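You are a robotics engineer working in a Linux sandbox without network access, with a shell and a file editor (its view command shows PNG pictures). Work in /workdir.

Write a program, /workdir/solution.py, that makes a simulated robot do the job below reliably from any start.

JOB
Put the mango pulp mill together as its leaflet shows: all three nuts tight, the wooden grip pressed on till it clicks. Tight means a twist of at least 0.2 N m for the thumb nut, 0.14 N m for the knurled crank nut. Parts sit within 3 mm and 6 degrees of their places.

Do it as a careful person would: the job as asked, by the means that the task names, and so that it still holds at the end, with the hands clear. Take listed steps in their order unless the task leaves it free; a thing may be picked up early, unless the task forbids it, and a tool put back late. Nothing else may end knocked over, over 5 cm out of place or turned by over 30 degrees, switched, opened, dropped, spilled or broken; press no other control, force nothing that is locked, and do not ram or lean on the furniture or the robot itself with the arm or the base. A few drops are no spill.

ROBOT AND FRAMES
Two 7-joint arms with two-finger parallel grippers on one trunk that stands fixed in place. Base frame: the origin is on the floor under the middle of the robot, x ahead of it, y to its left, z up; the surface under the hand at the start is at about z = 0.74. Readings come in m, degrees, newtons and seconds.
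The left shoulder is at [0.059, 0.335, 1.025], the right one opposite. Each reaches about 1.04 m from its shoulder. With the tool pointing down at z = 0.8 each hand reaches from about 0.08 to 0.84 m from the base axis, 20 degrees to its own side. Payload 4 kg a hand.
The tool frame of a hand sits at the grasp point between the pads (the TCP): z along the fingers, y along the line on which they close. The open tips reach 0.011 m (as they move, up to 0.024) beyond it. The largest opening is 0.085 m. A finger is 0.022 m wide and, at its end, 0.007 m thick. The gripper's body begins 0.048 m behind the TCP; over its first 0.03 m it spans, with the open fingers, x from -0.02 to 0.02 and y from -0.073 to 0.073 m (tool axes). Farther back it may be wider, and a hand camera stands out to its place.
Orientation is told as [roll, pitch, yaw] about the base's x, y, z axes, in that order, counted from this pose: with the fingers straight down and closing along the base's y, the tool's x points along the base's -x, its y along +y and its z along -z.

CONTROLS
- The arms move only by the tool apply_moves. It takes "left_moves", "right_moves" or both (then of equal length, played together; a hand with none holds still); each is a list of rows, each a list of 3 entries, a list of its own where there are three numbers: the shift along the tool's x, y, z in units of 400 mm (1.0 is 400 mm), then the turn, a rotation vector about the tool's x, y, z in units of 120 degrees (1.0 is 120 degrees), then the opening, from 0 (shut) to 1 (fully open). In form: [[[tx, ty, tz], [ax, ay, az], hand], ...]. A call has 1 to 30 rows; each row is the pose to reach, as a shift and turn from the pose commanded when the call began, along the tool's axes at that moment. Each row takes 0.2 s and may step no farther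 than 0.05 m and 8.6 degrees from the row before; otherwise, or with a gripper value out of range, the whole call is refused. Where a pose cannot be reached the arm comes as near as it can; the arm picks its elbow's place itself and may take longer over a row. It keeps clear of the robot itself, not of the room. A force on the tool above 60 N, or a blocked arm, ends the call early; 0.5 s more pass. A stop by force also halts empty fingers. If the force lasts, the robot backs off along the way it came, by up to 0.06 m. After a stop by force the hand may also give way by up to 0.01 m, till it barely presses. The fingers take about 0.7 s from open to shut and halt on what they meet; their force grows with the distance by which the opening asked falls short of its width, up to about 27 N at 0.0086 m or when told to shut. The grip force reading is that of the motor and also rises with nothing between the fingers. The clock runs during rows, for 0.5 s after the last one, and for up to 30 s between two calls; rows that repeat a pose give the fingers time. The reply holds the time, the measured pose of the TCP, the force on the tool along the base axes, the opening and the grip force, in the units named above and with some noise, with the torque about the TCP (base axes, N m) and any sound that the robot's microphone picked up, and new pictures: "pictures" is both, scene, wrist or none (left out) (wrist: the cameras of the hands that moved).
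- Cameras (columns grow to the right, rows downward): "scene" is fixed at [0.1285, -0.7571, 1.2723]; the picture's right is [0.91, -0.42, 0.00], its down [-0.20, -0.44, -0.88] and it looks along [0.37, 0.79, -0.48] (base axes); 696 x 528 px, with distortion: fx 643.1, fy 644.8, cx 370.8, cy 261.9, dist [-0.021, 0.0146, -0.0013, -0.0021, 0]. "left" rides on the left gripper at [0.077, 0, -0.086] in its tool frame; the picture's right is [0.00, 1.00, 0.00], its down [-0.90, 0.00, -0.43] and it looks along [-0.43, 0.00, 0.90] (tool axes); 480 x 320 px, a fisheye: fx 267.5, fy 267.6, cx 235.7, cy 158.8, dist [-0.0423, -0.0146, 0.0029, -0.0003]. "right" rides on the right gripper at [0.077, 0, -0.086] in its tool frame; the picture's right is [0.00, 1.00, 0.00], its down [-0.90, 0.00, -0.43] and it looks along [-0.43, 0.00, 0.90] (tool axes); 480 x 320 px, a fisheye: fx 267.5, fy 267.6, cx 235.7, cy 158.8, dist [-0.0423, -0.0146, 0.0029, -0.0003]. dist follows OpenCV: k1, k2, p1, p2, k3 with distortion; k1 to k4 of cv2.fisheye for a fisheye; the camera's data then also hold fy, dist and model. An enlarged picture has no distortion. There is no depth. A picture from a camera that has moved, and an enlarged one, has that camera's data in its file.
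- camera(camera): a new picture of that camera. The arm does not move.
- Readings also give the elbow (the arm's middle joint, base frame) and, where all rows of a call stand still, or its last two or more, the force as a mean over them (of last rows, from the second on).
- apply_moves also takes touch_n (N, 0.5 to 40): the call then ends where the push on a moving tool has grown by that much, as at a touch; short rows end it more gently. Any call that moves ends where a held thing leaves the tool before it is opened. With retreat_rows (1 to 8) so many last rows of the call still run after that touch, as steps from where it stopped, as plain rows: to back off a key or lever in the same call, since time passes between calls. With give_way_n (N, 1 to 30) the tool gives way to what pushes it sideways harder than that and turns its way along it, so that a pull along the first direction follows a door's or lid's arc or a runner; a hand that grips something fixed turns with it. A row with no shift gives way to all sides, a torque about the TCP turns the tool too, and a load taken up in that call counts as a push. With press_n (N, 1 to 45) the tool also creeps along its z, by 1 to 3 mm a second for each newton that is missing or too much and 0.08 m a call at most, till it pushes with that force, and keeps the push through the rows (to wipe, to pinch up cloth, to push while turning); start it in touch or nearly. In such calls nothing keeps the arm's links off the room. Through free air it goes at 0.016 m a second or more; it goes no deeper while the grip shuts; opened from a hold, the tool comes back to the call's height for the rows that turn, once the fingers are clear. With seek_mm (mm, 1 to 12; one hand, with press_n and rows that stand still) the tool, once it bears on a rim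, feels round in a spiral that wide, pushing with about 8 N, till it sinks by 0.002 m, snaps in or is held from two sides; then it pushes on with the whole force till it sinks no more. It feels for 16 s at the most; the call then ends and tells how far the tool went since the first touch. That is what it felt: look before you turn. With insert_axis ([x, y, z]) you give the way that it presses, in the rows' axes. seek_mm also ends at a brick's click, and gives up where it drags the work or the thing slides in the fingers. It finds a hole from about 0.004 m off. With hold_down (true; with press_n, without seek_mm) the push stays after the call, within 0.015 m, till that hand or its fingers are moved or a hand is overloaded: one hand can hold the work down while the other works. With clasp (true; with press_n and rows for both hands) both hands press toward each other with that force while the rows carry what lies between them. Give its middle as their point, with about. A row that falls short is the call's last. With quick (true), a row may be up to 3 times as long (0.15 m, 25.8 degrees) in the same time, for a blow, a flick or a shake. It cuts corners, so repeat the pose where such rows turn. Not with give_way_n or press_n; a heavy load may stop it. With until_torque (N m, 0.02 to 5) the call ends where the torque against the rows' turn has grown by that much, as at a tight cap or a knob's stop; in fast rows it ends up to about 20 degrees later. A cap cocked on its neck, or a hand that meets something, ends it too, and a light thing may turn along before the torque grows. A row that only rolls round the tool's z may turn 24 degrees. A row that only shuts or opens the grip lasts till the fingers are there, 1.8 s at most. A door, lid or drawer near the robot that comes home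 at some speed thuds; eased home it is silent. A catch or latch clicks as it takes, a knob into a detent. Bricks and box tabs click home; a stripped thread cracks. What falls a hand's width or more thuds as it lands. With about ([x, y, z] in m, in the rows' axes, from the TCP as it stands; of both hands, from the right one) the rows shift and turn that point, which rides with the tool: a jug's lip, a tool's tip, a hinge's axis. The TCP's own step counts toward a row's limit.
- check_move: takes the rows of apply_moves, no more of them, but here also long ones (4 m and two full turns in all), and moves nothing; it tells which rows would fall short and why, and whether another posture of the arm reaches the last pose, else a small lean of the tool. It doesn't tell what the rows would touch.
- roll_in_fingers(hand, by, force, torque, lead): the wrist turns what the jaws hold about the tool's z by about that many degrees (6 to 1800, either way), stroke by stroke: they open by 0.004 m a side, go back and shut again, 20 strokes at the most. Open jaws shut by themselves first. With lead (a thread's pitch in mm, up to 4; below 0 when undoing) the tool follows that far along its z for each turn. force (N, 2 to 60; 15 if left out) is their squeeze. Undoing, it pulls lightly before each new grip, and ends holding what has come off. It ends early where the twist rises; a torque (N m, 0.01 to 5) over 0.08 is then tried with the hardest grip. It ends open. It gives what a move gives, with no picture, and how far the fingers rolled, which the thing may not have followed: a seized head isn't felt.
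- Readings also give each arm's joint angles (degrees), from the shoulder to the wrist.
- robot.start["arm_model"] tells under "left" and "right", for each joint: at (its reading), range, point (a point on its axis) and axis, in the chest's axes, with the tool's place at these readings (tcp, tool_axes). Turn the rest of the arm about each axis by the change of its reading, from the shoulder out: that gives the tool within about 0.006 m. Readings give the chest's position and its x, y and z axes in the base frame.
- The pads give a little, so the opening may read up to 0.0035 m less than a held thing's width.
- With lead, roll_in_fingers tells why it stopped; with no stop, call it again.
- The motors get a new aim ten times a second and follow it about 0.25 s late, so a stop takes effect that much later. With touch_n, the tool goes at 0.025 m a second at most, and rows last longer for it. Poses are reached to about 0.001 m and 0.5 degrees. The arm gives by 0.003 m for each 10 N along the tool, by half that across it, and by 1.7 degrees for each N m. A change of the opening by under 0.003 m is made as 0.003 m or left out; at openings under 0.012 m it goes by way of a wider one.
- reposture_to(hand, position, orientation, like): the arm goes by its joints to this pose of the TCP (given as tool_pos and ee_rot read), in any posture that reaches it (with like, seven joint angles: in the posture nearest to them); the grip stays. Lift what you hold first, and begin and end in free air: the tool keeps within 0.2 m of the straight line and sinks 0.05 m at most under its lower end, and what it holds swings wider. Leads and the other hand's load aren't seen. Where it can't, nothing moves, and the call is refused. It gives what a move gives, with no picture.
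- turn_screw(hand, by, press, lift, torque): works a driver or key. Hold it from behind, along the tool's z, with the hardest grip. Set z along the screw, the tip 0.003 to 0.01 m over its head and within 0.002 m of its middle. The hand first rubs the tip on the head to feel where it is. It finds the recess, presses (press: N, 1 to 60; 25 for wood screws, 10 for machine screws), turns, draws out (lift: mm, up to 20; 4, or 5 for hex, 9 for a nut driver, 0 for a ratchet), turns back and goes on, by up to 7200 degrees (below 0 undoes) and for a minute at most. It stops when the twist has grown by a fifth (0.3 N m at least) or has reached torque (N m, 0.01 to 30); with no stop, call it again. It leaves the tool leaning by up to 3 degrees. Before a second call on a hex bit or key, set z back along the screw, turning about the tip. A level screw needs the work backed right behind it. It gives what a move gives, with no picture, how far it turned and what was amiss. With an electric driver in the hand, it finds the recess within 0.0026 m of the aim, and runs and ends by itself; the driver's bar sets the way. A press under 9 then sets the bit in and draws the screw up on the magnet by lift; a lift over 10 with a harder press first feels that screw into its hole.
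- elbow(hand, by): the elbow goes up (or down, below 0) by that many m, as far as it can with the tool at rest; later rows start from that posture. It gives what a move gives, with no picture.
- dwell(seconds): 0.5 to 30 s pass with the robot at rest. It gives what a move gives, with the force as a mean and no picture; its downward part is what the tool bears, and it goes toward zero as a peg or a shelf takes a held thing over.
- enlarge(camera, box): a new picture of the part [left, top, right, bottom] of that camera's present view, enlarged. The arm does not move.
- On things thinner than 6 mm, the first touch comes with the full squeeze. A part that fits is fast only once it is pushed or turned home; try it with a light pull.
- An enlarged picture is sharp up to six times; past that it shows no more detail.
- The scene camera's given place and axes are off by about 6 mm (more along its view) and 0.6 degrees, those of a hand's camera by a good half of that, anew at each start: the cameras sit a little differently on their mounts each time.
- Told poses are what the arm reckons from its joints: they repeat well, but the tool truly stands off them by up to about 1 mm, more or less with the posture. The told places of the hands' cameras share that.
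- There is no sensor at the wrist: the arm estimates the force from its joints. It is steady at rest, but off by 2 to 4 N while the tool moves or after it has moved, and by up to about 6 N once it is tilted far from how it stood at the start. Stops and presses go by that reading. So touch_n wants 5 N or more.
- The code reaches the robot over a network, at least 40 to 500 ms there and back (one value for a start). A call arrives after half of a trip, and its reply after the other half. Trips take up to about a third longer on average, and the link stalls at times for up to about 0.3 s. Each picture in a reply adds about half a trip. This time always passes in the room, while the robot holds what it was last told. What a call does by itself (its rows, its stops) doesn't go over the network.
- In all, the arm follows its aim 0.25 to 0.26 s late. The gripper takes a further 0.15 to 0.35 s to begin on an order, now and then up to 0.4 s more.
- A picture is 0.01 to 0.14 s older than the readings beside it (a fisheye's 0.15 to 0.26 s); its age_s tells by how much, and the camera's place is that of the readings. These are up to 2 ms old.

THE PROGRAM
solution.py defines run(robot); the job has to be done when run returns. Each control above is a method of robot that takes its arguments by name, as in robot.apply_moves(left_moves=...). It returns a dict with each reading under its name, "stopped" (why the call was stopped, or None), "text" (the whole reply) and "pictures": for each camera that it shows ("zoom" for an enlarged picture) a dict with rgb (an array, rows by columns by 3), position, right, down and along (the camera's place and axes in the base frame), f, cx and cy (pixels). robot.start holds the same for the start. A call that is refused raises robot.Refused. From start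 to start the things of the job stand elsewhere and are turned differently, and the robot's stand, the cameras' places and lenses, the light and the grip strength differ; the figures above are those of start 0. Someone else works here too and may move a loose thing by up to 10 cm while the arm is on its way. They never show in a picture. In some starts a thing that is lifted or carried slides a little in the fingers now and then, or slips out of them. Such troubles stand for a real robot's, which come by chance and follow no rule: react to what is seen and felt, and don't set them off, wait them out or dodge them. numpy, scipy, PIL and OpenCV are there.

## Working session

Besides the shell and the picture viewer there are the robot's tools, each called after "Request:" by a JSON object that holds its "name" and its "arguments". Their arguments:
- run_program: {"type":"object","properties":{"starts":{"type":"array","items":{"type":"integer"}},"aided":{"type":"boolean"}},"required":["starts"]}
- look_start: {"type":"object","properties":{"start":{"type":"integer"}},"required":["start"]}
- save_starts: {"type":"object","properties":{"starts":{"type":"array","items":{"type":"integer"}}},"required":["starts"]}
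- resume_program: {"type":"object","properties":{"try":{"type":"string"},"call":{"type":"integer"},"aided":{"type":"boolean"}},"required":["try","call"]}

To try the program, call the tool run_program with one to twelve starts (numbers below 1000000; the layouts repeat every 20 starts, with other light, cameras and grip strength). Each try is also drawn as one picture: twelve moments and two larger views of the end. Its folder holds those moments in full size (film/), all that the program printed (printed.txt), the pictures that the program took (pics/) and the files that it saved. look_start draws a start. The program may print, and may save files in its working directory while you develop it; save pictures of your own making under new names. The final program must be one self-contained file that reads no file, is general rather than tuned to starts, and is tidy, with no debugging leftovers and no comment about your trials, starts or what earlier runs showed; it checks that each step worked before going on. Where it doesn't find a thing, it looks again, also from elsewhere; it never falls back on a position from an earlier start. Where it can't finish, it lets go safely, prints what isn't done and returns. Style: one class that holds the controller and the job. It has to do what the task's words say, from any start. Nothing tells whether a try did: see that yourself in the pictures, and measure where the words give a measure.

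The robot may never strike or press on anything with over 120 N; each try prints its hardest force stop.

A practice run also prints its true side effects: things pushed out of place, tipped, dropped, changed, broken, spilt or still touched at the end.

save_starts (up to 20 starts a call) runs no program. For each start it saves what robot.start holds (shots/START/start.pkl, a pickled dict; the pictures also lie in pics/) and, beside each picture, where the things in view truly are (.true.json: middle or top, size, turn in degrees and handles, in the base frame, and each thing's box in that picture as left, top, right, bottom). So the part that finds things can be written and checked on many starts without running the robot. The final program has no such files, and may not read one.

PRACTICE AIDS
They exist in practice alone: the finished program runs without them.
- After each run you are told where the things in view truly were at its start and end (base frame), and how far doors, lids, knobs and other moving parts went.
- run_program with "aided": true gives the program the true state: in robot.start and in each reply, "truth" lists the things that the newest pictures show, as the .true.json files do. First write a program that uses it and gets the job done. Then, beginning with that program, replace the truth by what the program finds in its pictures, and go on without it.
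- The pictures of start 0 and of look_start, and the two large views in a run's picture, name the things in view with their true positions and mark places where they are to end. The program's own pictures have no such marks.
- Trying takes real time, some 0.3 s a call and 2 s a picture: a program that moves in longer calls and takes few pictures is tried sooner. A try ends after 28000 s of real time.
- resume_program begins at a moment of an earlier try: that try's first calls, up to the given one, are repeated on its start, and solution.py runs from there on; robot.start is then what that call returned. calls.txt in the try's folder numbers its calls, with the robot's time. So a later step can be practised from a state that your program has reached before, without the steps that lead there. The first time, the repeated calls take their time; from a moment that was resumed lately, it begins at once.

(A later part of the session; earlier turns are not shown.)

Request:
{"name": "run_program", "arguments": {"starts": [1,2,3,4,7,8,9,10,13,16,18,19], "aided": true}}

```text
start 1: the program ran to its end; ended at 129 s after 98 calls; force stops 1, the hardest at 60 N; side effects: none; picture: runs/017_start1/film.png
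truly, at the start (base frame, m): pulp mill stand middle [0.408, 0.047, 0.832], turned -21.0 degrees; pulp cup middle [0.302, 0.297, 0.773], turned -89.0 degrees; mill hopper middle [0.456, 0.423, 0.779], turned -89.0 degrees; sieve disc middle [0.311, 0.422, 0.752], turned -89.0 degrees; mill paddle middle [0.433, 0.291, 0.787], turned -89.0 degrees; shaft sleeve middle [0.418, -0.16, 0.755], turned -87.0 degrees; mill bridge middle [0.497, -0.241, 0.772], turned -87.0 degrees; mill crank middle [0.422, -0.259, 0.759], turned -87.0 degrees; thumb nut middle [0.298, -0.17, 0.753], turned -87.0 degrees; thumb nut middle [0.301, -0.24, 0.753], turned -87.0 degrees; knurled crank nut middle [0.305, -0.32, 0.752], turned -87.0 degrees; crank grip middle [0.366, -0.332, 0.761], turned -87.0 degrees; pulp mill leaflet middle [0.668, 0.103, 0.873], turned -88.0 degrees; mill crank tray middle [0.397, -0.246, 0.754], turned -87.0 degrees; mill bowl tray middle [0.387, 0.368, 0.747], turned -89.0 degrees
truly, at the end (base frame, m): pulp mill stand middle [0.408, 0.047, 0.832], turned -21.0 degrees; pulp cup middle [0.303, 0.297, 0.773], turned -93.0 degrees; mill hopper middle [0.456, 0.423, 0.779], turned -89.0 degrees; sieve disc middle [0.311, 0.422, 0.752], turned -89.0 degrees; mill paddle middle [0.433, 0.291, 0.787], turned -89.0 degrees; shaft sleeve middle [0.418, -0.16, 0.755], turned -87.0 degrees; mill bridge middle [0.497, -0.241, 0.772], turned -87.0 degrees; mill crank middle [0.422, -0.259, 0.759], turned -87.0 degrees; thumb nut middle [0.298, -0.17, 0.753], turned -87.0 degrees; thumb nut middle [0.301, -0.24, 0.753], turned -87.0 degrees; knurled crank nut middle [0.305, -0.32, 0.752], turned -87.0 degrees; crank grip middle [0.366, -0.332, 0.761], turned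 -87.0 degrees; mill bowl tray middle [0.387, 0.368, 0.747], turned -89.0 degrees; mill crank tray middle [0.397, -0.246, 0.754], turned -87.0 degrees; ripe mango bottle middle [0.485, -0.61, 0.814], turned -40.0 degrees; pulp mill leaflet middle [0.668, 0.103, 0.873], turned -88.0 degrees
Stopped because the cup was not found. Not done: cup, hopper, sieve, paddle, sleeve, bridge, first thumb nut, second thumb nut, crank, crank nut, grip, turning the crank along the bridge.

start 2: the program ran to its end; ended at 1192 s after 354 calls; force stops 0; side effects: none; picture: runs/017_start2/film.png
truly, at the start (base frame, m): pulp mill stand middle [0.575, 0.016, 0.832], turned 89.0 degrees; pulp cup middle [0.435, 0.254, 0.773], turned -99.0 degrees; mill hopper middle [0.608, 0.353, 0.779], turned -99.0 degrees; sieve disc middle [0.465, 0.376, 0.752], turned -99.0 degrees; mill paddle middle [0.562, 0.226, 0.787], turned -99.0 degrees; shaft sleeve middle [0.536, -0.194, 0.755], turned -84.0 degrees; mill bridge middle [0.62, -0.271, 0.772], turned -84.0 degrees; mill crank middle [0.546, -0.293, 0.759], turned -84.0 degrees; thumb nut middle [0.417, -0.211, 0.753], turned -84.0 degrees; thumb nut middle [0.425, -0.281, 0.753], turned -84.0 degrees; knurled crank nut middle [0.433, -0.361, 0.752], turned -84.0 degrees; crank grip middle [0.494, -0.369, 0.761], turned -84.0 degrees; mill bowl tray middle [0.53, 0.31, 0.747], turned -99.0 degrees; mill crank tray middle [0.52, -0.281, 0.754], turned -84.0 degrees; pulp mill leaflet middle [0.847, -0.037, 0.873], turned -82.0 degrees
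truly, at the end (base frame, m): pulp mill stand middle [0.547, 0.015, 0.832], turned 88.0 degrees; pulp cup middle [0.546, 0.014, 0.783], turned -91.0 degrees; mill hopper middle [0.547, 0.015, 0.854], turned -90.0 degrees; sieve disc middle [0.547, 0.016, 0.858], turned -95.0 degrees; mill paddle middle [0.547, 0.007, 0.896], turned -98.0 degrees; shaft sleeve middle [0.548, 0.016, 0.893], turned 171.0 degrees; mill bridge middle [0.547, 0.015, 0.909], turned 89.0 degrees; mill crank middle [0.568, 0.029, 0.935], turned 34.0 degrees; thumb nut middle [0.544, -0.065, 0.922], turned -117.0 degrees; thumb nut middle [0.549, 0.095, 0.922], turned -124.0 degrees; knurled crank nut middle [0.548, 0.016, 0.937], turned 91.0 degrees; crank grip middle [0.59, 0.043, 0.946], turned -19.0 degrees; mill bowl tray middle [0.53, 0.31, 0.747], turned -99.0 degrees; mill crank tray middle [0.52, -0.281, 0.754], turned -84.0 degrees
Stopped because the crank is not on the shaft. Not done: turning the crank along the bridge.

start 3: the program ran to its end; ended at 941 s after 306 calls; force stops 0; side effects: none; picture: runs/017_start3/film.png
truly, at the start (base frame, m): pulp mill stand middle [0.598, -0.035, 0.832], turned 110.0 degrees; pulp cup middle [0.44, 0.194, 0.773], turned -97.0 degrees; mill hopper middle [0.608, 0.3, 0.779], turned -97.0 degrees; sieve disc middle [0.464, 0.317, 0.752], turned -97.0 degrees; mill paddle middle [0.568, 0.172, 0.787], turned -97.0 degrees; shaft sleeve middle [0.553, -0.222, 0.755], turned -84.0 degrees; mill bridge middle [0.637, -0.299, 0.772], turned -84.0 degrees; mill crank middle [0.564, -0.321, 0.759], turned -84.0 degrees; thumb nut middle [0.434, -0.24, 0.753], turned -84.0 degrees; thumb nut middle [0.442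, -0.309, 0.753], turned -84.0 degrees; knurled crank nut middle [0.45, -0.389, 0.752], turned -84.0 degrees; crank grip middle [0.512, -0.397, 0.761], turned -84.0 degrees; mill bowl tray middle [0.532, 0.254, 0.747], turned -97.0 degrees; mill crank tray middle [0.537, -0.309, 0.754], turned -84.0 degrees; pulp mill leaflet middle [0.847, -0.066, 0.873], turned -79.0 degrees
truly, at the end (base frame, m): pulp mill stand middle [0.598, -0.035, 0.832], turned 111.0 degrees; pulp cup middle [0.598, -0.035, 0.783], turned -65.0 degrees; mill hopper middle [0.598, -0.034, 0.854], turned -66.0 degrees; sieve disc middle [0.598, -0.034, 0.858], turned -67.0 degrees; mill paddle middle [0.595, -0.043, 0.896], turned -117.0 degrees; shaft sleeve middle [0.598, -0.034, 0.892], turned -98.0 degrees; mill bridge middle [0.598, -0.034, 0.909], turned 110.0 degrees; mill crank middle [0.585, -0.013, 0.933], turned 123.0 degrees; thumb nut middle [0.627, -0.109, 0.922], turned -116.0 degrees; thumb nut middle [0.57, 0.04, 0.922], turned -113.0 degrees; knurled crank nut middle [0.574, -0.008, 0.934], turned -163.0 degrees; crank grip middle [0.512, -0.397, 0.761], turned -84.0 degrees; mill crank tray middle [0.537, -0.309, 0.754], turned -84.0 degrees; mill bowl tray middle [0.532, 0.254, 0.747], turned -96.0 degrees
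Stopped because the crank nut was not found. Not done: crank nut, grip, turning the crank along the bridge.

start 4: the program ran to its end; ended at 825 s after 296 calls; force stops 0; side effects: none; picture: runs/017_start4/film.png
truly, at the start (base frame, m): pulp mill stand middle [0.509, -0.082, 0.832], turned -82.0 degrees; pulp cup middle [0.414, 0.105, 0.773], turned -87.0 degrees; mill hopper middle [0.562, 0.239, 0.779], turned -87.0 degrees; sieve disc middle [0.417, 0.23, 0.752], turned -87.0 degrees; mill paddle middle [0.545, 0.105, 0.787], turned -87.0 degrees; shaft sleeve middle [0.517, -0.285, 0.755], turned -98.0 degrees; mill bridge middle [0.579, -0.38, 0.772], turned -98.0 degrees; mill crank middle [0.503, -0.384, 0.759], turned -98.0 degrees; thumb nut middle [0.398, -0.273, 0.753], turned -98.0 degrees; thumb nut middle [0.388, -0.342, 0.753], turned -98.0 degrees; knurled crank nut middle [0.376, -0.422, 0.752], turned -98.0 degrees; crank grip middle [0.434, -0.445, 0.761], turned -98.0 degrees; mill crank tray middle [0.48, -0.366, 0.754], turned -98.0 degrees; mill bowl tray middle [0.495, 0.18, 0.747], turned -87.0 degrees; pulp mill leaflet middle [0.79, -0.035, 0.873], turned -84.0 degrees
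truly, at the end (base frame, m): pulp mill stand middle [0.508, -0.082, 0.832], turned -82.0 degrees; pulp cup middle [0.507, -0.082, 0.783], turned -69.0 degrees; mill hopper middle [0.509, -0.081, 0.854], turned -71.0 degrees; sieve disc middle [0.508, -0.082, 0.858], turned -69.0 degrees; mill paddle middle [0.517, -0.083, 0.896], turned -13.0 degrees; shaft sleeve middle [0.508, -0.081, 0.892], turned -114.0 degrees; mill bridge middle [0.509, -0.082, 0.909], turned 98.0 degrees; mill crank middle [0.501, -0.056, 0.932], turned 107.0 degrees; thumb nut middle [0.52, -0.161, 0.922], turned -129.0 degrees; thumb nut middle [0.497, -0.003, 0.922], turned -129.0 degrees; knurled crank nut middle [0.504, -0.047, 0.934], turned 127.0 degrees; crank grip middle [0.434, -0.445, 0.761], turned -98.0 degrees; mill crank tray middle [0.481, -0.366, 0.754], turned -98.0 degrees; mill bowl tray middle [0.495, 0.18, 0.747], turned -87.0 degrees
Stopped because the crank nut was not found. Not done: crank nut, grip, turning the crank along the bridge.

start 7: the program ran to its end; ended at 937 s after 287 calls; force stops 0; side effects: none; picture: runs/017_start7/film.png
truly, at the start (base frame, m): pulp mill stand middle [0.716, -0.039, 0.832], turned -78.0 degrees; pulp cup middle [0.546, 0.183, 0.773], turned -93.0 degrees; mill hopper middle [0.708, 0.298, 0.779], turned -93.0 degrees; sieve disc middle [0.564, 0.307, 0.752], turned -93.0 degrees; mill paddle middle [0.676, 0.168, 0.787], turned -93.0 degrees; shaft sleeve middle [0.643, -0.229, 0.755], turned -90.0 degrees; mill bridge middle [0.718, -0.314, 0.772], turned -90.0 degrees; mill crank middle [0.643, -0.328, 0.759], turned -90.0 degrees; thumb nut middle [0.523, -0.234, 0.753], turned -90.0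 degrees; thumb nut middle [0.523, -0.304, 0.753], turned -90.0 degrees; knurled crank nut middle [0.523, -0.384, 0.752], turned -90.0 degrees; crank grip middle [0.583, -0.399, 0.761], turned -90.0 degrees; mill crank tray middle [0.618, -0.314, 0.754], turned -90.0 degrees; mill bowl tray middle [0.635, 0.247, 0.747], turned -93.0 degrees
truly, at the end (base frame, m): pulp mill stand middle [0.596, -0.041, 0.832], turned -77.0 degrees; pulp cup middle [0.594, -0.041, 0.783], turned -69.0 degrees; mill hopper middle [0.596, -0.042, 0.854], turned -71.0 degrees; sieve disc middle [0.596, -0.041, 0.858], turned -65.0 degrees; mill paddle middle [0.605, -0.04, 0.896], turned 2.0 degrees; shaft sleeve middle [0.596, -0.041, 0.892], turned -105.0 degrees; mill bridge middle [0.597, -0.041, 0.909], turned 103.0 degrees; mill crank middle [0.583, -0.019, 0.932], turned 122.0 degrees; thumb nut middle [0.614, -0.119, 0.922], turned -123.0 degrees; thumb nut middle [0.577, 0.037, 0.922], turned -124.0 degrees; knurled crank nut middle [0.888, 0.297, 0.751], turned 0.0 degrees; crank grip middle [0.583, -0.399, 0.761], turned -90.0 degrees; mill crank tray middle [0.618, -0.314, 0.754], turned -90.0 degrees; mill bowl tray middle [0.635, 0.247, 0.747], turned -93.0 degrees
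Stopped because the right arm cannot reach its goal. Not done: crank nut, grip, turning the crank along the bridge.

start 8: the program ran to its end; ended at 797 s after 257 calls; force stops 0; side effects: none; picture: runs/017_start8/film.png
truly, at the start (base frame, m): pulp mill stand middle [0.42, 0.068, 0.832], turned 108.0 degrees; pulp cup middle [0.413, 0.264, 0.773], turned -88.0 degrees; mill hopper middle [0.564, 0.394, 0.779], turned -88.0 degrees; sieve disc middle [0.419, 0.389, 0.752], turned -88.0 degrees; mill paddle middle [0.543, 0.261, 0.787], turned -88.0 degrees; shaft sleeve middle [0.519, -0.123, 0.755], turned -87.0 degrees; mill bridge middle [0.598, -0.204, 0.772], turned -87.0 degrees; mill crank middle [0.523, -0.222, 0.759], turned -87.0 degrees; thumb nut middle [0.399, -0.133, 0.753], turned -87.0 degrees; thumb nut middle [0.402, -0.203, 0.753], turned -87.0 degrees; knurled crank nut middle [0.406, -0.283, 0.752], turned -87.0 degrees; crank grip middle [0.467, -0.295, 0.761], turned -87.0 degrees; mill bowl tray middle [0.495, 0.337, 0.747], turned -88.0 degrees; mill crank tray middle [0.498, -0.209, 0.754], turned -87.0 degrees; pulp mill leaflet middle [0.809, 0.064, 0.873], turned -96.0 degrees
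truly, at the end (base frame, m): pulp mill stand middle [0.42, 0.068, 0.832], turned 109.0 degrees; pulp cup middle [0.42, 0.066, 0.783], turned -61.0 degrees; mill hopper middle [0.42, 0.068, 0.854], turned -60.0 degrees; sieve disc middle [0.42, 0.067, 0.858], turned -60.0 degrees; mill paddle middle [0.429, 0.064, 0.896], turned -27.0 degrees; shaft sleeve middle [0.42, 0.068, 0.892], turned -102.0 degrees; mill bridge middle [0.421, 0.068, 0.909], turned 109.0 degrees; mill crank middle [0.42, 0.094, 0.932], turned 93.0 degrees; thumb nut middle [0.446, -0.008, 0.922], turned -121.0 degrees; thumb nut middle [0.395, 0.144, 0.922], turned -121.0 degrees; knurled crank nut middle [0.403, 0.08, 0.861], turned 76.0 degrees; crank grip middle [0.467, -0.295, 0.761], turned -87.0 degrees; mill bowl tray middle [0.495, 0.337, 0.747], turned -88.0 degrees; mill crank tray middle [0.498, -0.209, 0.754], turned -87.0 degrees; ripe mango bottle middle [0.585, -0.61, 0.814], turned -40.0 degrees
Stopped because the right arm cannot reach its goal. Not done: crank nut, grip, turning the crank along the bridge.

start 9: the program ran to its end; ended at 1114 s after 310 calls; force stops 0; side effects: none; picture: runs/017_start9/film.png
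truly, at the start (base frame, m): pulp mill stand middle [0.55, 0.01, 0.832], turned 52.0 degrees; pulp cup middle [0.454, 0.234, 0.773], turned -91.0 degrees; mill hopper middle [0.612, 0.355, 0.779], turned -91.0 degrees; sieve disc middle [0.467, 0.358, 0.752], turned -91.0 degrees; mill paddle middle [0.583, 0.223, 0.787], turned -91.0 degrees; shaft sleeve middle [0.555, -0.191, 0.755], turned -83.0 degrees; mill bridge middle [0.639, -0.267, 0.772], turned -83.0 degrees; mill crank middle [0.567, -0.289, 0.759], turned -83.0 degrees; thumb nut middle [0.437, -0.21, 0.753], turned -83.0 degrees; thumb nut middle [0.445, -0.279, 0.753], turned -83.0 degrees; knurled crank nut middle [0.454, -0.359, 0.752], turned -83.0 degrees; crank grip middle [0.515, -0.367, 0.761], turned -83.0 degrees; mill crank tray middle [0.54, -0.278, 0.754], turned -83.0 degrees; mill bowl tray middle [0.54, 0.302, 0.747], turned -91.0 degrees
truly, at the end (base frame, m): pulp mill stand middle [0.518, 0.01, 0.832], turned 51.0 degrees; pulp cup middle [0.519, 0.009, 0.783], turned -30.0 degrees; mill hopper middle [0.518, 0.01, 0.854], turned -30.0 degrees; sieve disc middle [0.518, 0.01, 0.858], turned -30.0 degrees; mill paddle middle [0.519, 0.001, 0.896], turned -80.0 degrees; shaft sleeve middle [0.518, 0.01, 0.893], turned -164.0 degrees; mill bridge middle [0.518, 0.011, 0.909], turned 51.0 degrees; mill crank middle [0.533, 0.029, 0.935], turned 51.0 degrees; thumb nut middle [0.468, -0.052, 0.922], turned -113.0 degrees; thumb nut middle [0.568, 0.073, 0.922], turned -115.0 degrees; knurled crank nut middle [0.517, 0.01, 0.937], turned 132.0 degrees; crank grip middle [0.549, 0.05, 0.946], turned 0.0 degrees; mill bowl tray middle [0.54, 0.302, 0.747], turned -91.0 degrees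; mill crank tray middle [0.54, -0.278, 0.754], turned -83.0 degrees
The mill is put together.

start 10: the program ran to its end; ended at 1127 s after 325 calls; force stops 0; side effects: none; picture: runs/017_start10/film.png
truly, at the start (base frame, m): pulp mill stand middle [0.37, -0.042, 0.832], turned -153.0 degrees; pulp cup middle [0.314, 0.173, 0.773], turned -88.0 degrees; mill hopper middle [0.464, 0.304, 0.779], turned -88.0 degrees; sieve disc middle [0.319, 0.298, 0.752], turned -88.0 degrees; mill paddle middle [0.445, 0.171, 0.787], turned -88.0 degrees; shaft sleeve middle [0.42, -0.203, 0.755], turned -91.0 degrees; mill bridge middle [0.494, -0.289, 0.772], turned -91.0 degrees; mill crank middle [0.419, -0.302, 0.759], turned -91.0 degrees; thumb nut middle [0.3, -0.206, 0.753], turned -91.0 degrees; thumb nut middle [0.299, -0.276, 0.753], turned -91.0 degrees; knurled crank nut middle [0.298, -0.356, 0.752], turned -91.0 degrees; crank grip middle [0.358, -0.372, 0.761], turned -91.0 degrees; pulp mill leaflet middle [0.69, 0.007, 0.873], turned -97.0 degrees; mill crank tray middle [0.394, -0.287, 0.754], turned -91.0 degrees; mill bowl tray middle [0.396, 0.246, 0.747], turned -88.0 degrees
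truly, at the end (base frame, m): pulp mill stand middle [0.37, -0.042, 0.832], turned -153.0 degrees; pulp cup middle [0.371, -0.042, 0.783], turned -51.0 degrees; mill hopper middle [0.37, -0.042, 0.854], turned -51.0 degrees; sieve disc middle [0.37, -0.042, 0.858], turned -47.0 degrees; mill paddle middle [0.37, -0.032, 0.896], turned 95.0 degrees; shaft sleeve middle [0.372, -0.042, 0.893], turned 16.0 degrees; mill bridge middle [0.37, -0.041, 0.909], turned 27.0 degrees; mill crank middle [0.354, -0.059, 0.935], turned -134.0 degrees; thumb nut middle [0.299, -0.079, 0.922], turned -122.0 degrees; thumb nut middle [0.441, -0.006, 0.922], turned -121.0 degrees; knurled crank nut middle [0.371, -0.042, 0.937], turned -20.0 degrees; crank grip middle [0.336, -0.078, 0.946], turned 166.0 degrees; mill crank tray middle [0.394, -0.287, 0.754], turned -91.0 degrees; mill bowl tray middle [0.396, 0.246, 0.747], turned -88.0 degrees
Stopped because the crank is not on the shaft. Not done: turning the crank along the bridge.

start 13: the program ran to its end; ended at 249 s after 140 calls; force stops 0; side effects: none; picture: runs/017_start13/film.png
truly, at the start (base frame, m): pulp mill stand middle [0.428, -0.081, 0.832], turned -169.0 degrees; pulp cup middle [0.3, 0.085, 0.773], turned -91.0 degrees; mill hopper middle [0.457, 0.208, 0.779], turned -91.0 degrees; sieve disc middle [0.312, 0.21, 0.752], turned -91.0 degrees; mill paddle middle [0.43, 0.076, 0.787], turned -91.0 degrees; shaft sleeve middle [0.395, -0.232, 0.755], turned -87.0 degrees; mill bridge middle [0.474, -0.313, 0.772], turned -87.0 degrees; mill crank middle [0.4, -0.331, 0.759], turned -87.0 degrees; thumb nut middle [0.275, -0.243, 0.753], turned -87.0 degrees; thumb nut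 middle [0.279, -0.313, 0.753], turned -87.0 degrees; knurled crank nut middle [0.283, -0.393, 0.752], turned -87.0 degrees; crank grip middle [0.344, -0.405, 0.761], turned -87.0 degrees; mill crank tray middle [0.374, -0.318, 0.754], turned -87.0 degrees; pulp mill leaflet middle [0.694, -0.004, 0.873], turned -87.0 degrees; mill bowl tray middle [0.386, 0.154, 0.747], turned -91.0 degrees
truly, at the end (base frame, m): pulp mill stand middle [0.428, -0.081, 0.832], turned -169.0 degrees; pulp cup middle [0.429, -0.081, 0.783], turned -71.0 degrees; mill hopper middle [0.428, -0.081, 0.854], turned -69.0 degrees; sieve disc middle [0.428, -0.081, 0.858], turned -69.0 degrees; mill paddle middle [0.404, 0.224, 0.768], turned 99.0 degrees; shaft sleeve middle [0.395, -0.232, 0.755], turned -87.0 degrees; mill bridge middle [0.474, -0.313, 0.772], turned -87.0 degrees; mill crank middle [0.4, -0.331, 0.759], turned -87.0 degrees; thumb nut middle [0.275, -0.243, 0.753], turned -87.0 degrees; thumb nut middle [0.279, -0.313, 0.753], turned -87.0 degrees; knurled crank nut middle [0.283, -0.393, 0.752], turned -87.0 degrees; crank grip middle [0.344, -0.405, 0.761], turned -87.0 degrees; mill crank tray middle [0.374, -0.318, 0.754], turned -87.0 degrees; mill bowl tray middle [0.386, 0.154, 0.747], turned -91.0 degrees
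Stopped because the paddle was not found. Not done: paddle, sleeve, bridge, first thumb nut, second thumb nut, crank, crank nut, grip, turning the crank along the bridge.

start 16: the program ran to its end; ended at 889 s after 294 calls; force stops 0; side effects: none; picture: runs/017_start16/film.png
truly, at the start (base frame, m): pulp mill stand middle [0.474, -0.04, 0.832], turned 37.0 degrees; pulp cup middle [0.405, 0.175, 0.773], turned -89.0 degrees; mill hopper middle [0.557, 0.304, 0.779], turned -89.0 degrees; sieve disc middle [0.412, 0.3, 0.752], turned -89.0 degrees; mill paddle middle [0.536, 0.171, 0.787], turned -89.0 degrees; shaft sleeve middle [0.521, -0.235, 0.755], turned -96.0 degrees; mill bridge middle [0.587, -0.327, 0.772], turned -96.0 degrees; mill crank middle [0.51, -0.333, 0.759], turned -96.0 degrees; thumb nut middle [0.401, -0.227, 0.753], turned -96.0 degrees; thumb nut middle [0.394, -0.297, 0.753], turned -96.0 degrees; knurled crank nut middle [0.385, -0.376, 0.752], turned -96.0 degrees; crank grip middle [0.443, -0.398, 0.761], turned -96.0 degrees; mill crank tray middle [0.487, -0.317, 0.754], turned -96.0 degrees; mill bowl tray middle [0.489, 0.247, 0.747], turned -89.0 degrees; ripe mango bottle middle [0.585, -0.71, 0.814], turned -40.0 degrees; pulp mill leaflet middle [0.78, -0.118, 0.873], turned -93.0 degrees
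truly, at the end (base frame, m): pulp mill stand middle [0.474, -0.04, 0.832], turned 37.0 degrees; pulp cup middle [0.475, -0.041, 0.783], turned -42.0 degrees; mill hopper middle [0.473, -0.041, 0.854], turned -39.0 degrees; sieve disc middle [0.473, -0.041, 0.858], turned -37.0 degrees; mill paddle middle [0.483, -0.043, 0.896], turned -17.0 degrees; shaft sleeve middle [0.474, -0.039, 0.892], turned -111.0 degrees; mill bridge middle [0.473, -0.04, 0.909], turned 37.0 degrees; mill crank middle [0.468, -0.014, 0.932], turned 103.0 degrees; thumb nut middle [0.41, -0.088, 0.922], turned -129.0 degrees; thumb nut middle [0.538, 0.008, 0.922], turned -131.0 degrees; knurled crank nut middle [0.466, -0.005, 0.933], turned 154.0 degrees; crank grip middle [0.443, -0.398, 0.761], turned -96.0 degrees; mill crank tray middle [0.487, -0.317, 0.754], turned -96.0 degrees; mill bowl tray middle [0.489, 0.247, 0.747], turned -89.0 degrees
Stopped because the crank nut was not found. Not done: crank nut, grip, turning the crank along the bridge.

start 18: the program ran to its end; ended at 710 s after 237 calls; force stops 0; side effects: none; picture: runs/017_start18/film.png
truly, at the start (base frame, m): pulp mill stand middle [0.383, 0.025, 0.832], turned -95.0 degrees; pulp cup middle [0.361, 0.21, 0.773], turned -91.0 degrees; mill hopper middle [0.518, 0.333, 0.779], turned -91.0 degrees; sieve disc middle [0.373, 0.335, 0.752], turned -91.0 degrees; mill paddle middle [0.49, 0.201, 0.787], turned -91.0 degrees; shaft sleeve middle [0.465, -0.154, 0.755], turned -95.0 degrees; mill bridge middle [0.532, -0.246, 0.772], turned -95.0 degrees; mill crank middle [0.456, -0.253, 0.759], turned -95.0 degrees; thumb nut middle [0.345, -0.148, 0.753], turned -95.0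 degrees; thumb nut middle [0.339, -0.218, 0.753], turned -95.0 degrees; knurled crank nut middle [0.332, -0.298, 0.752], turned -95.0 degrees; crank grip middle [0.39, -0.318, 0.761], turned -95.0 degrees; mill crank tray middle [0.433, -0.237, 0.754], turned -95.0 degrees; mill bowl tray middle [0.447, 0.279, 0.747], turned -91.0 degrees; pulp mill leaflet middle [0.719, 0.0, 0.873], turned -90.0 degrees
truly, at the end (base frame, m): pulp mill stand middle [0.383, 0.025, 0.832], turned -95.0 degrees; pulp cup middle [0.384, 0.024, 0.783], turned -87.0 degrees; mill hopper middle [0.384, 0.025, 0.854], turned -86.0 degrees; sieve disc middle [0.384, 0.025, 0.858], turned -86.0 degrees; mill paddle middle [0.392, 0.02, 0.896], turned -32.0 degrees; shaft sleeve middle [0.385, 0.025, 0.892], turned -110.0 degrees; mill bridge middle [0.384, 0.025, 0.909], turned 85.0 degrees; mill crank middle [0.456, -0.253, 0.759], turned -95.0 degrees; thumb nut middle [0.376, -0.055, 0.922], turned -130.0 degrees; thumb nut middle [0.339, -0.255, 0.753], turned 118.0 degrees; knurled crank nut middle [0.332, -0.298, 0.752], turned -95.0 degrees; crank grip middle [0.39, -0.318, 0.761], turned -95.0 degrees; mill bowl tray middle [0.447, 0.279, 0.747], turned -91.0 degrees; mill crank tray middle [0.433, -0.237, 0.754], turned -95.0 degrees; ripe mango bottle middle [0.535, -0.66, 0.814], turned -40.0 degrees
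Stopped because the thumb nut would not go into its seat. Not done: second thumb nut, crank, crank nut, grip, turning the crank along the bridge.

start 19: the program ran to its end; ended at 814 s after 294 calls; force stops 0; side effects: none; picture: runs/017_start19/film.png
truly, at the start (base frame, m): pulp mill stand middle [0.35, 0.024, 0.832], turned 169.0 degrees; pulp cup middle [0.312, 0.2, 0.773], turned -85.0 degrees; mill hopper middle [0.456, 0.337, 0.779], turned -85.0 degrees; sieve disc middle [0.312, 0.325, 0.752], turned -85.0 degrees; mill paddle middle [0.442, 0.203, 0.787], turned -85.0 degrees; shaft sleeve middle [0.416, -0.134, 0.755], turned -98.0 degrees; mill bridge middle [0.479, -0.229, 0.772], turned -98.0 degrees; mill crank middle [0.402, -0.233, 0.759], turned -98.0 degrees; thumb nut middle [0.297, -0.123, 0.753], turned -98.0 degrees; thumb nut middle [0.287, -0.192, 0.753], turned -98.0 degrees; knurled crank nut middle [0.276, -0.271, 0.752], turned -98.0 degrees; crank grip middle [0.333, -0.294, 0.761], turned -98.0 degrees; mill bowl tray middle [0.391, 0.276, 0.747], turned -85.0 degrees; pulp mill leaflet middle [0.705, -0.006, 0.873], turned -94.0 degrees; mill crank tray middle [0.38, -0.215, 0.754], turned -98.0 degrees
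truly, at the end (base frame, m): pulp mill stand middle [0.35, 0.024, 0.832], turned 169.0 degrees; pulp cup middle [0.35, 0.023, 0.783], turned -86.0 degrees; mill hopper middle [0.35, 0.024, 0.854], turned -87.0 degrees; sieve disc middle [0.35, 0.023, 0.858], turned -86.0 degrees; mill paddle middle [0.357, 0.018, 0.896], turned -35.0 degrees; shaft sleeve middle [0.35, 0.023, 0.892], turned -113.0 degrees; mill bridge middle [0.349, 0.023, 0.909], turned 169.0 degrees; mill crank middle [0.352, 0.049, 0.933], turned 85.0 degrees; thumb nut middle [0.428, 0.009, 0.922], turned -127.0 degrees; thumb nut middle [0.271, 0.039, 0.922], turned -126.0 degrees; knurled crank nut middle [0.277, -0.27, 0.752], turned -98.0 degrees; crank grip middle [0.333, -0.294, 0.761], turned -98.0 degrees; mill bowl tray middle [0.391, 0.276, 0.747], turned -85.0 degrees; mill crank tray middle [0.38, -0.215, 0.754], turned -98.0 degrees; ripe mango bottle middle [0.485, -0.66, 0.814], turned -40.0 degrees
Stopped because the crank nut was not found. Not done: crank nut, grip, turning the crank along the bridge.
The left hand could not be drawn back: the left hand was stopped: stopped in row 15 (left hand): the arm was blocked (upper arm on something outside); the commanded pose is now the measured one.
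```

```bash
cd /workdir; for s in 1 2 3 4 7 8 9 10 13 16 18 19; do echo "== $s"; grep -E '^(!!!|REL)' runs/017_start$s/log.txt | cut -c1-210; done
```

```text
== 1
!!! mount_cup Lost the left hand was stopped: stopped in row 3 (left hand): the force on the tool passed its limit at 60 N (the readings are from after the stop); the commanded pose is now the measured one
!!! survey Failed the cup was not found
== 2
!!! mount_thumb_nut Lost the thumb nut slipped out of the hand
REL before stand 88.0 crank 113.0 paddle -19.0 nut 170.0 sieve -92.0 crank-paddle 12.0 nut-paddle -171.0
REL pressed 25 stand 88.0 crank 110.0 paddle -21.0 nut 167.0 sieve -93.0 crank-paddle 11.0 nut-paddle -172.0
REL pressed 35 stand 88.0 crank 107.0 paddle -24.0 nut 164.0 sieve -94.0 crank-paddle 11.0 nut-paddle -172.0
REL pressed 45 stand 88.0 crank 104.0 paddle -27.0 nut 161.0 sieve -95.0 crank-paddle 11.0 nut-paddle -172.0
!!! set_crank_along_bridge Lost the crank is not on the shaft
!!! set_crank_along_bridge Lost the crank is not on the shaft
!!! set_crank_along_bridge Lost the crank is not on the shaft
!!! set_crank_along_bridge Lost the crank is not on the shaft
== 3
!!! screw Lost the crank nut came off its stud
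!!! survey Failed the crank nut was not found
== 4
!!! screw Lost the crank nut came off its stud
!!! survey Failed the crank nut was not found
== 7
!!! screw Lost the crank nut came off its stud
!!! take Failed the right arm cannot reach its goal
== 8
!!! screw Lost the crank nut came off its stud
!!! take Failed the right arm cannot reach its goal
== 9
REL before stand 51.0 crank 107.0 paddle -24.0 nut -172.0 sieve -29.0 crank-paddle 11.0 nut-paddle -148.0
REL pressed 25 stand 51.0 crank 104.0 paddle -27.0 nut -175.0 sieve -29.0 crank-paddle 11.0 nut-paddle -148.0
REL pressed 35 stand 51.0 crank 101.0 paddle -30.0 nut -178.0 sieve -31.0 crank-paddle 11.0 nut-paddle -148.0
REL pressed 45 stand 51.0 crank 98.0 paddle -33.0 nut 179.0 sieve -32.0 crank-paddle 11.0 nut-paddle -148.0
== 10
REL before stand -153.0 crank 85.0 paddle -47.0 nut -161.0 sieve -51.0 crank-paddle 12.0 nut-paddle -114.0
REL pressed 25 stand -153.0 crank 83.0 paddle -49.0 nut -163.0 sieve -51.0 crank-paddle 12.0 nut-paddle -114.0
REL pressed 35 stand -153.0 crank 80.0 paddle -51.0 nut -166.0 sieve -52.0 crank-paddle 11.0 nut-paddle -115.0
REL pressed 45 stand -153.0 crank 77.0 paddle -54.0 nut -168.0 sieve -53.0 crank-paddle 11.0 nut-paddle -114.0
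!!! set_crank_along_bridge Lost the crank is not on the shaft
!!! set_crank_along_bridge Lost the crank is not on the shaft
!!! set_crank_along_bridge Lost the crank is not on the shaft
!!! set_crank_along_bridge Lost the crank is not on the shaft
== 13
!!! mount_paddle Lost the paddle slipped out of the hand
!!! survey Failed the paddle was not found
== 16
!!! screw Lost the crank nut came off its stud
!!! survey Failed the crank nut was not found
== 18
!!! mount_thumb_nut Lost the thumb nut slipped out of the hand
!!! mount_thumb_nut Failed the thumb nut would not go into its seat
== 19
!!! mount_crank_nut Lost the left hand was stopped: stopped in row 7 (left hand): the arm was blocked (upper arm on something outside); the commanded pose is now the measured one
!!! survey Failed the crank nut was not found
```

```bash
cd /workdir && ls && wc -l src/*.py dev/*.py && cat build.sh
```

```text
__pycache__
build.sh
dev
last.sh
mont.py
old
pics
runs
shots
solution.py
src
start0
v
   371 src/a_geom.py
   165 src/b_parts.py
    33 src/c_eyes.py
   631 src/d_job.py
    37 dev/cal_a.py
    36 dev/cal_b.py
   105 dev/dbg.py
    26 dev/dims.py
    20 dev/e1.py
    27 dev/e2.py
    17 dev/e3.py
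    12 dev/e4.py
    25 dev/fing.py
    28 dev/fing2.py
    49 dev/fing3.py
    51 dev/fing4.py
    17 dev/fit0.py
    23 dev/ld.py
    49 dev/lib0.py
     6 dev/m1.py
     7 dev/m2.py
    23 dev/m3.py
    22 dev/meas.py
    57 dev/mock.py
    39 dev/p.py
    13 dev/refit.py
     7 dev/t1.py
    23 dev/t_spot.py
    43 dev/x1.py
    16 dev/x2.py
    12 dev/x3.py
    17 dev/x4.py
    40 dev/x5.py
    13 dev/x6.py
    26 dev/x7.py
     6 dev/y1.py
  2092 total
#!/bin/bash
# usage: build.sh dev/x.py [state.pkl]
cd /workdir
cat src/[a-z]_*.py dev/dbg.py > solution.py
if [ -n "$2" ]; then echo "STATE='$(base64 -w0 $2)'" >> solution.py; else echo "STATE=None" >> solution.py; fi
cat $1 >> solution.py
python3 -m py_compile solution.py
```

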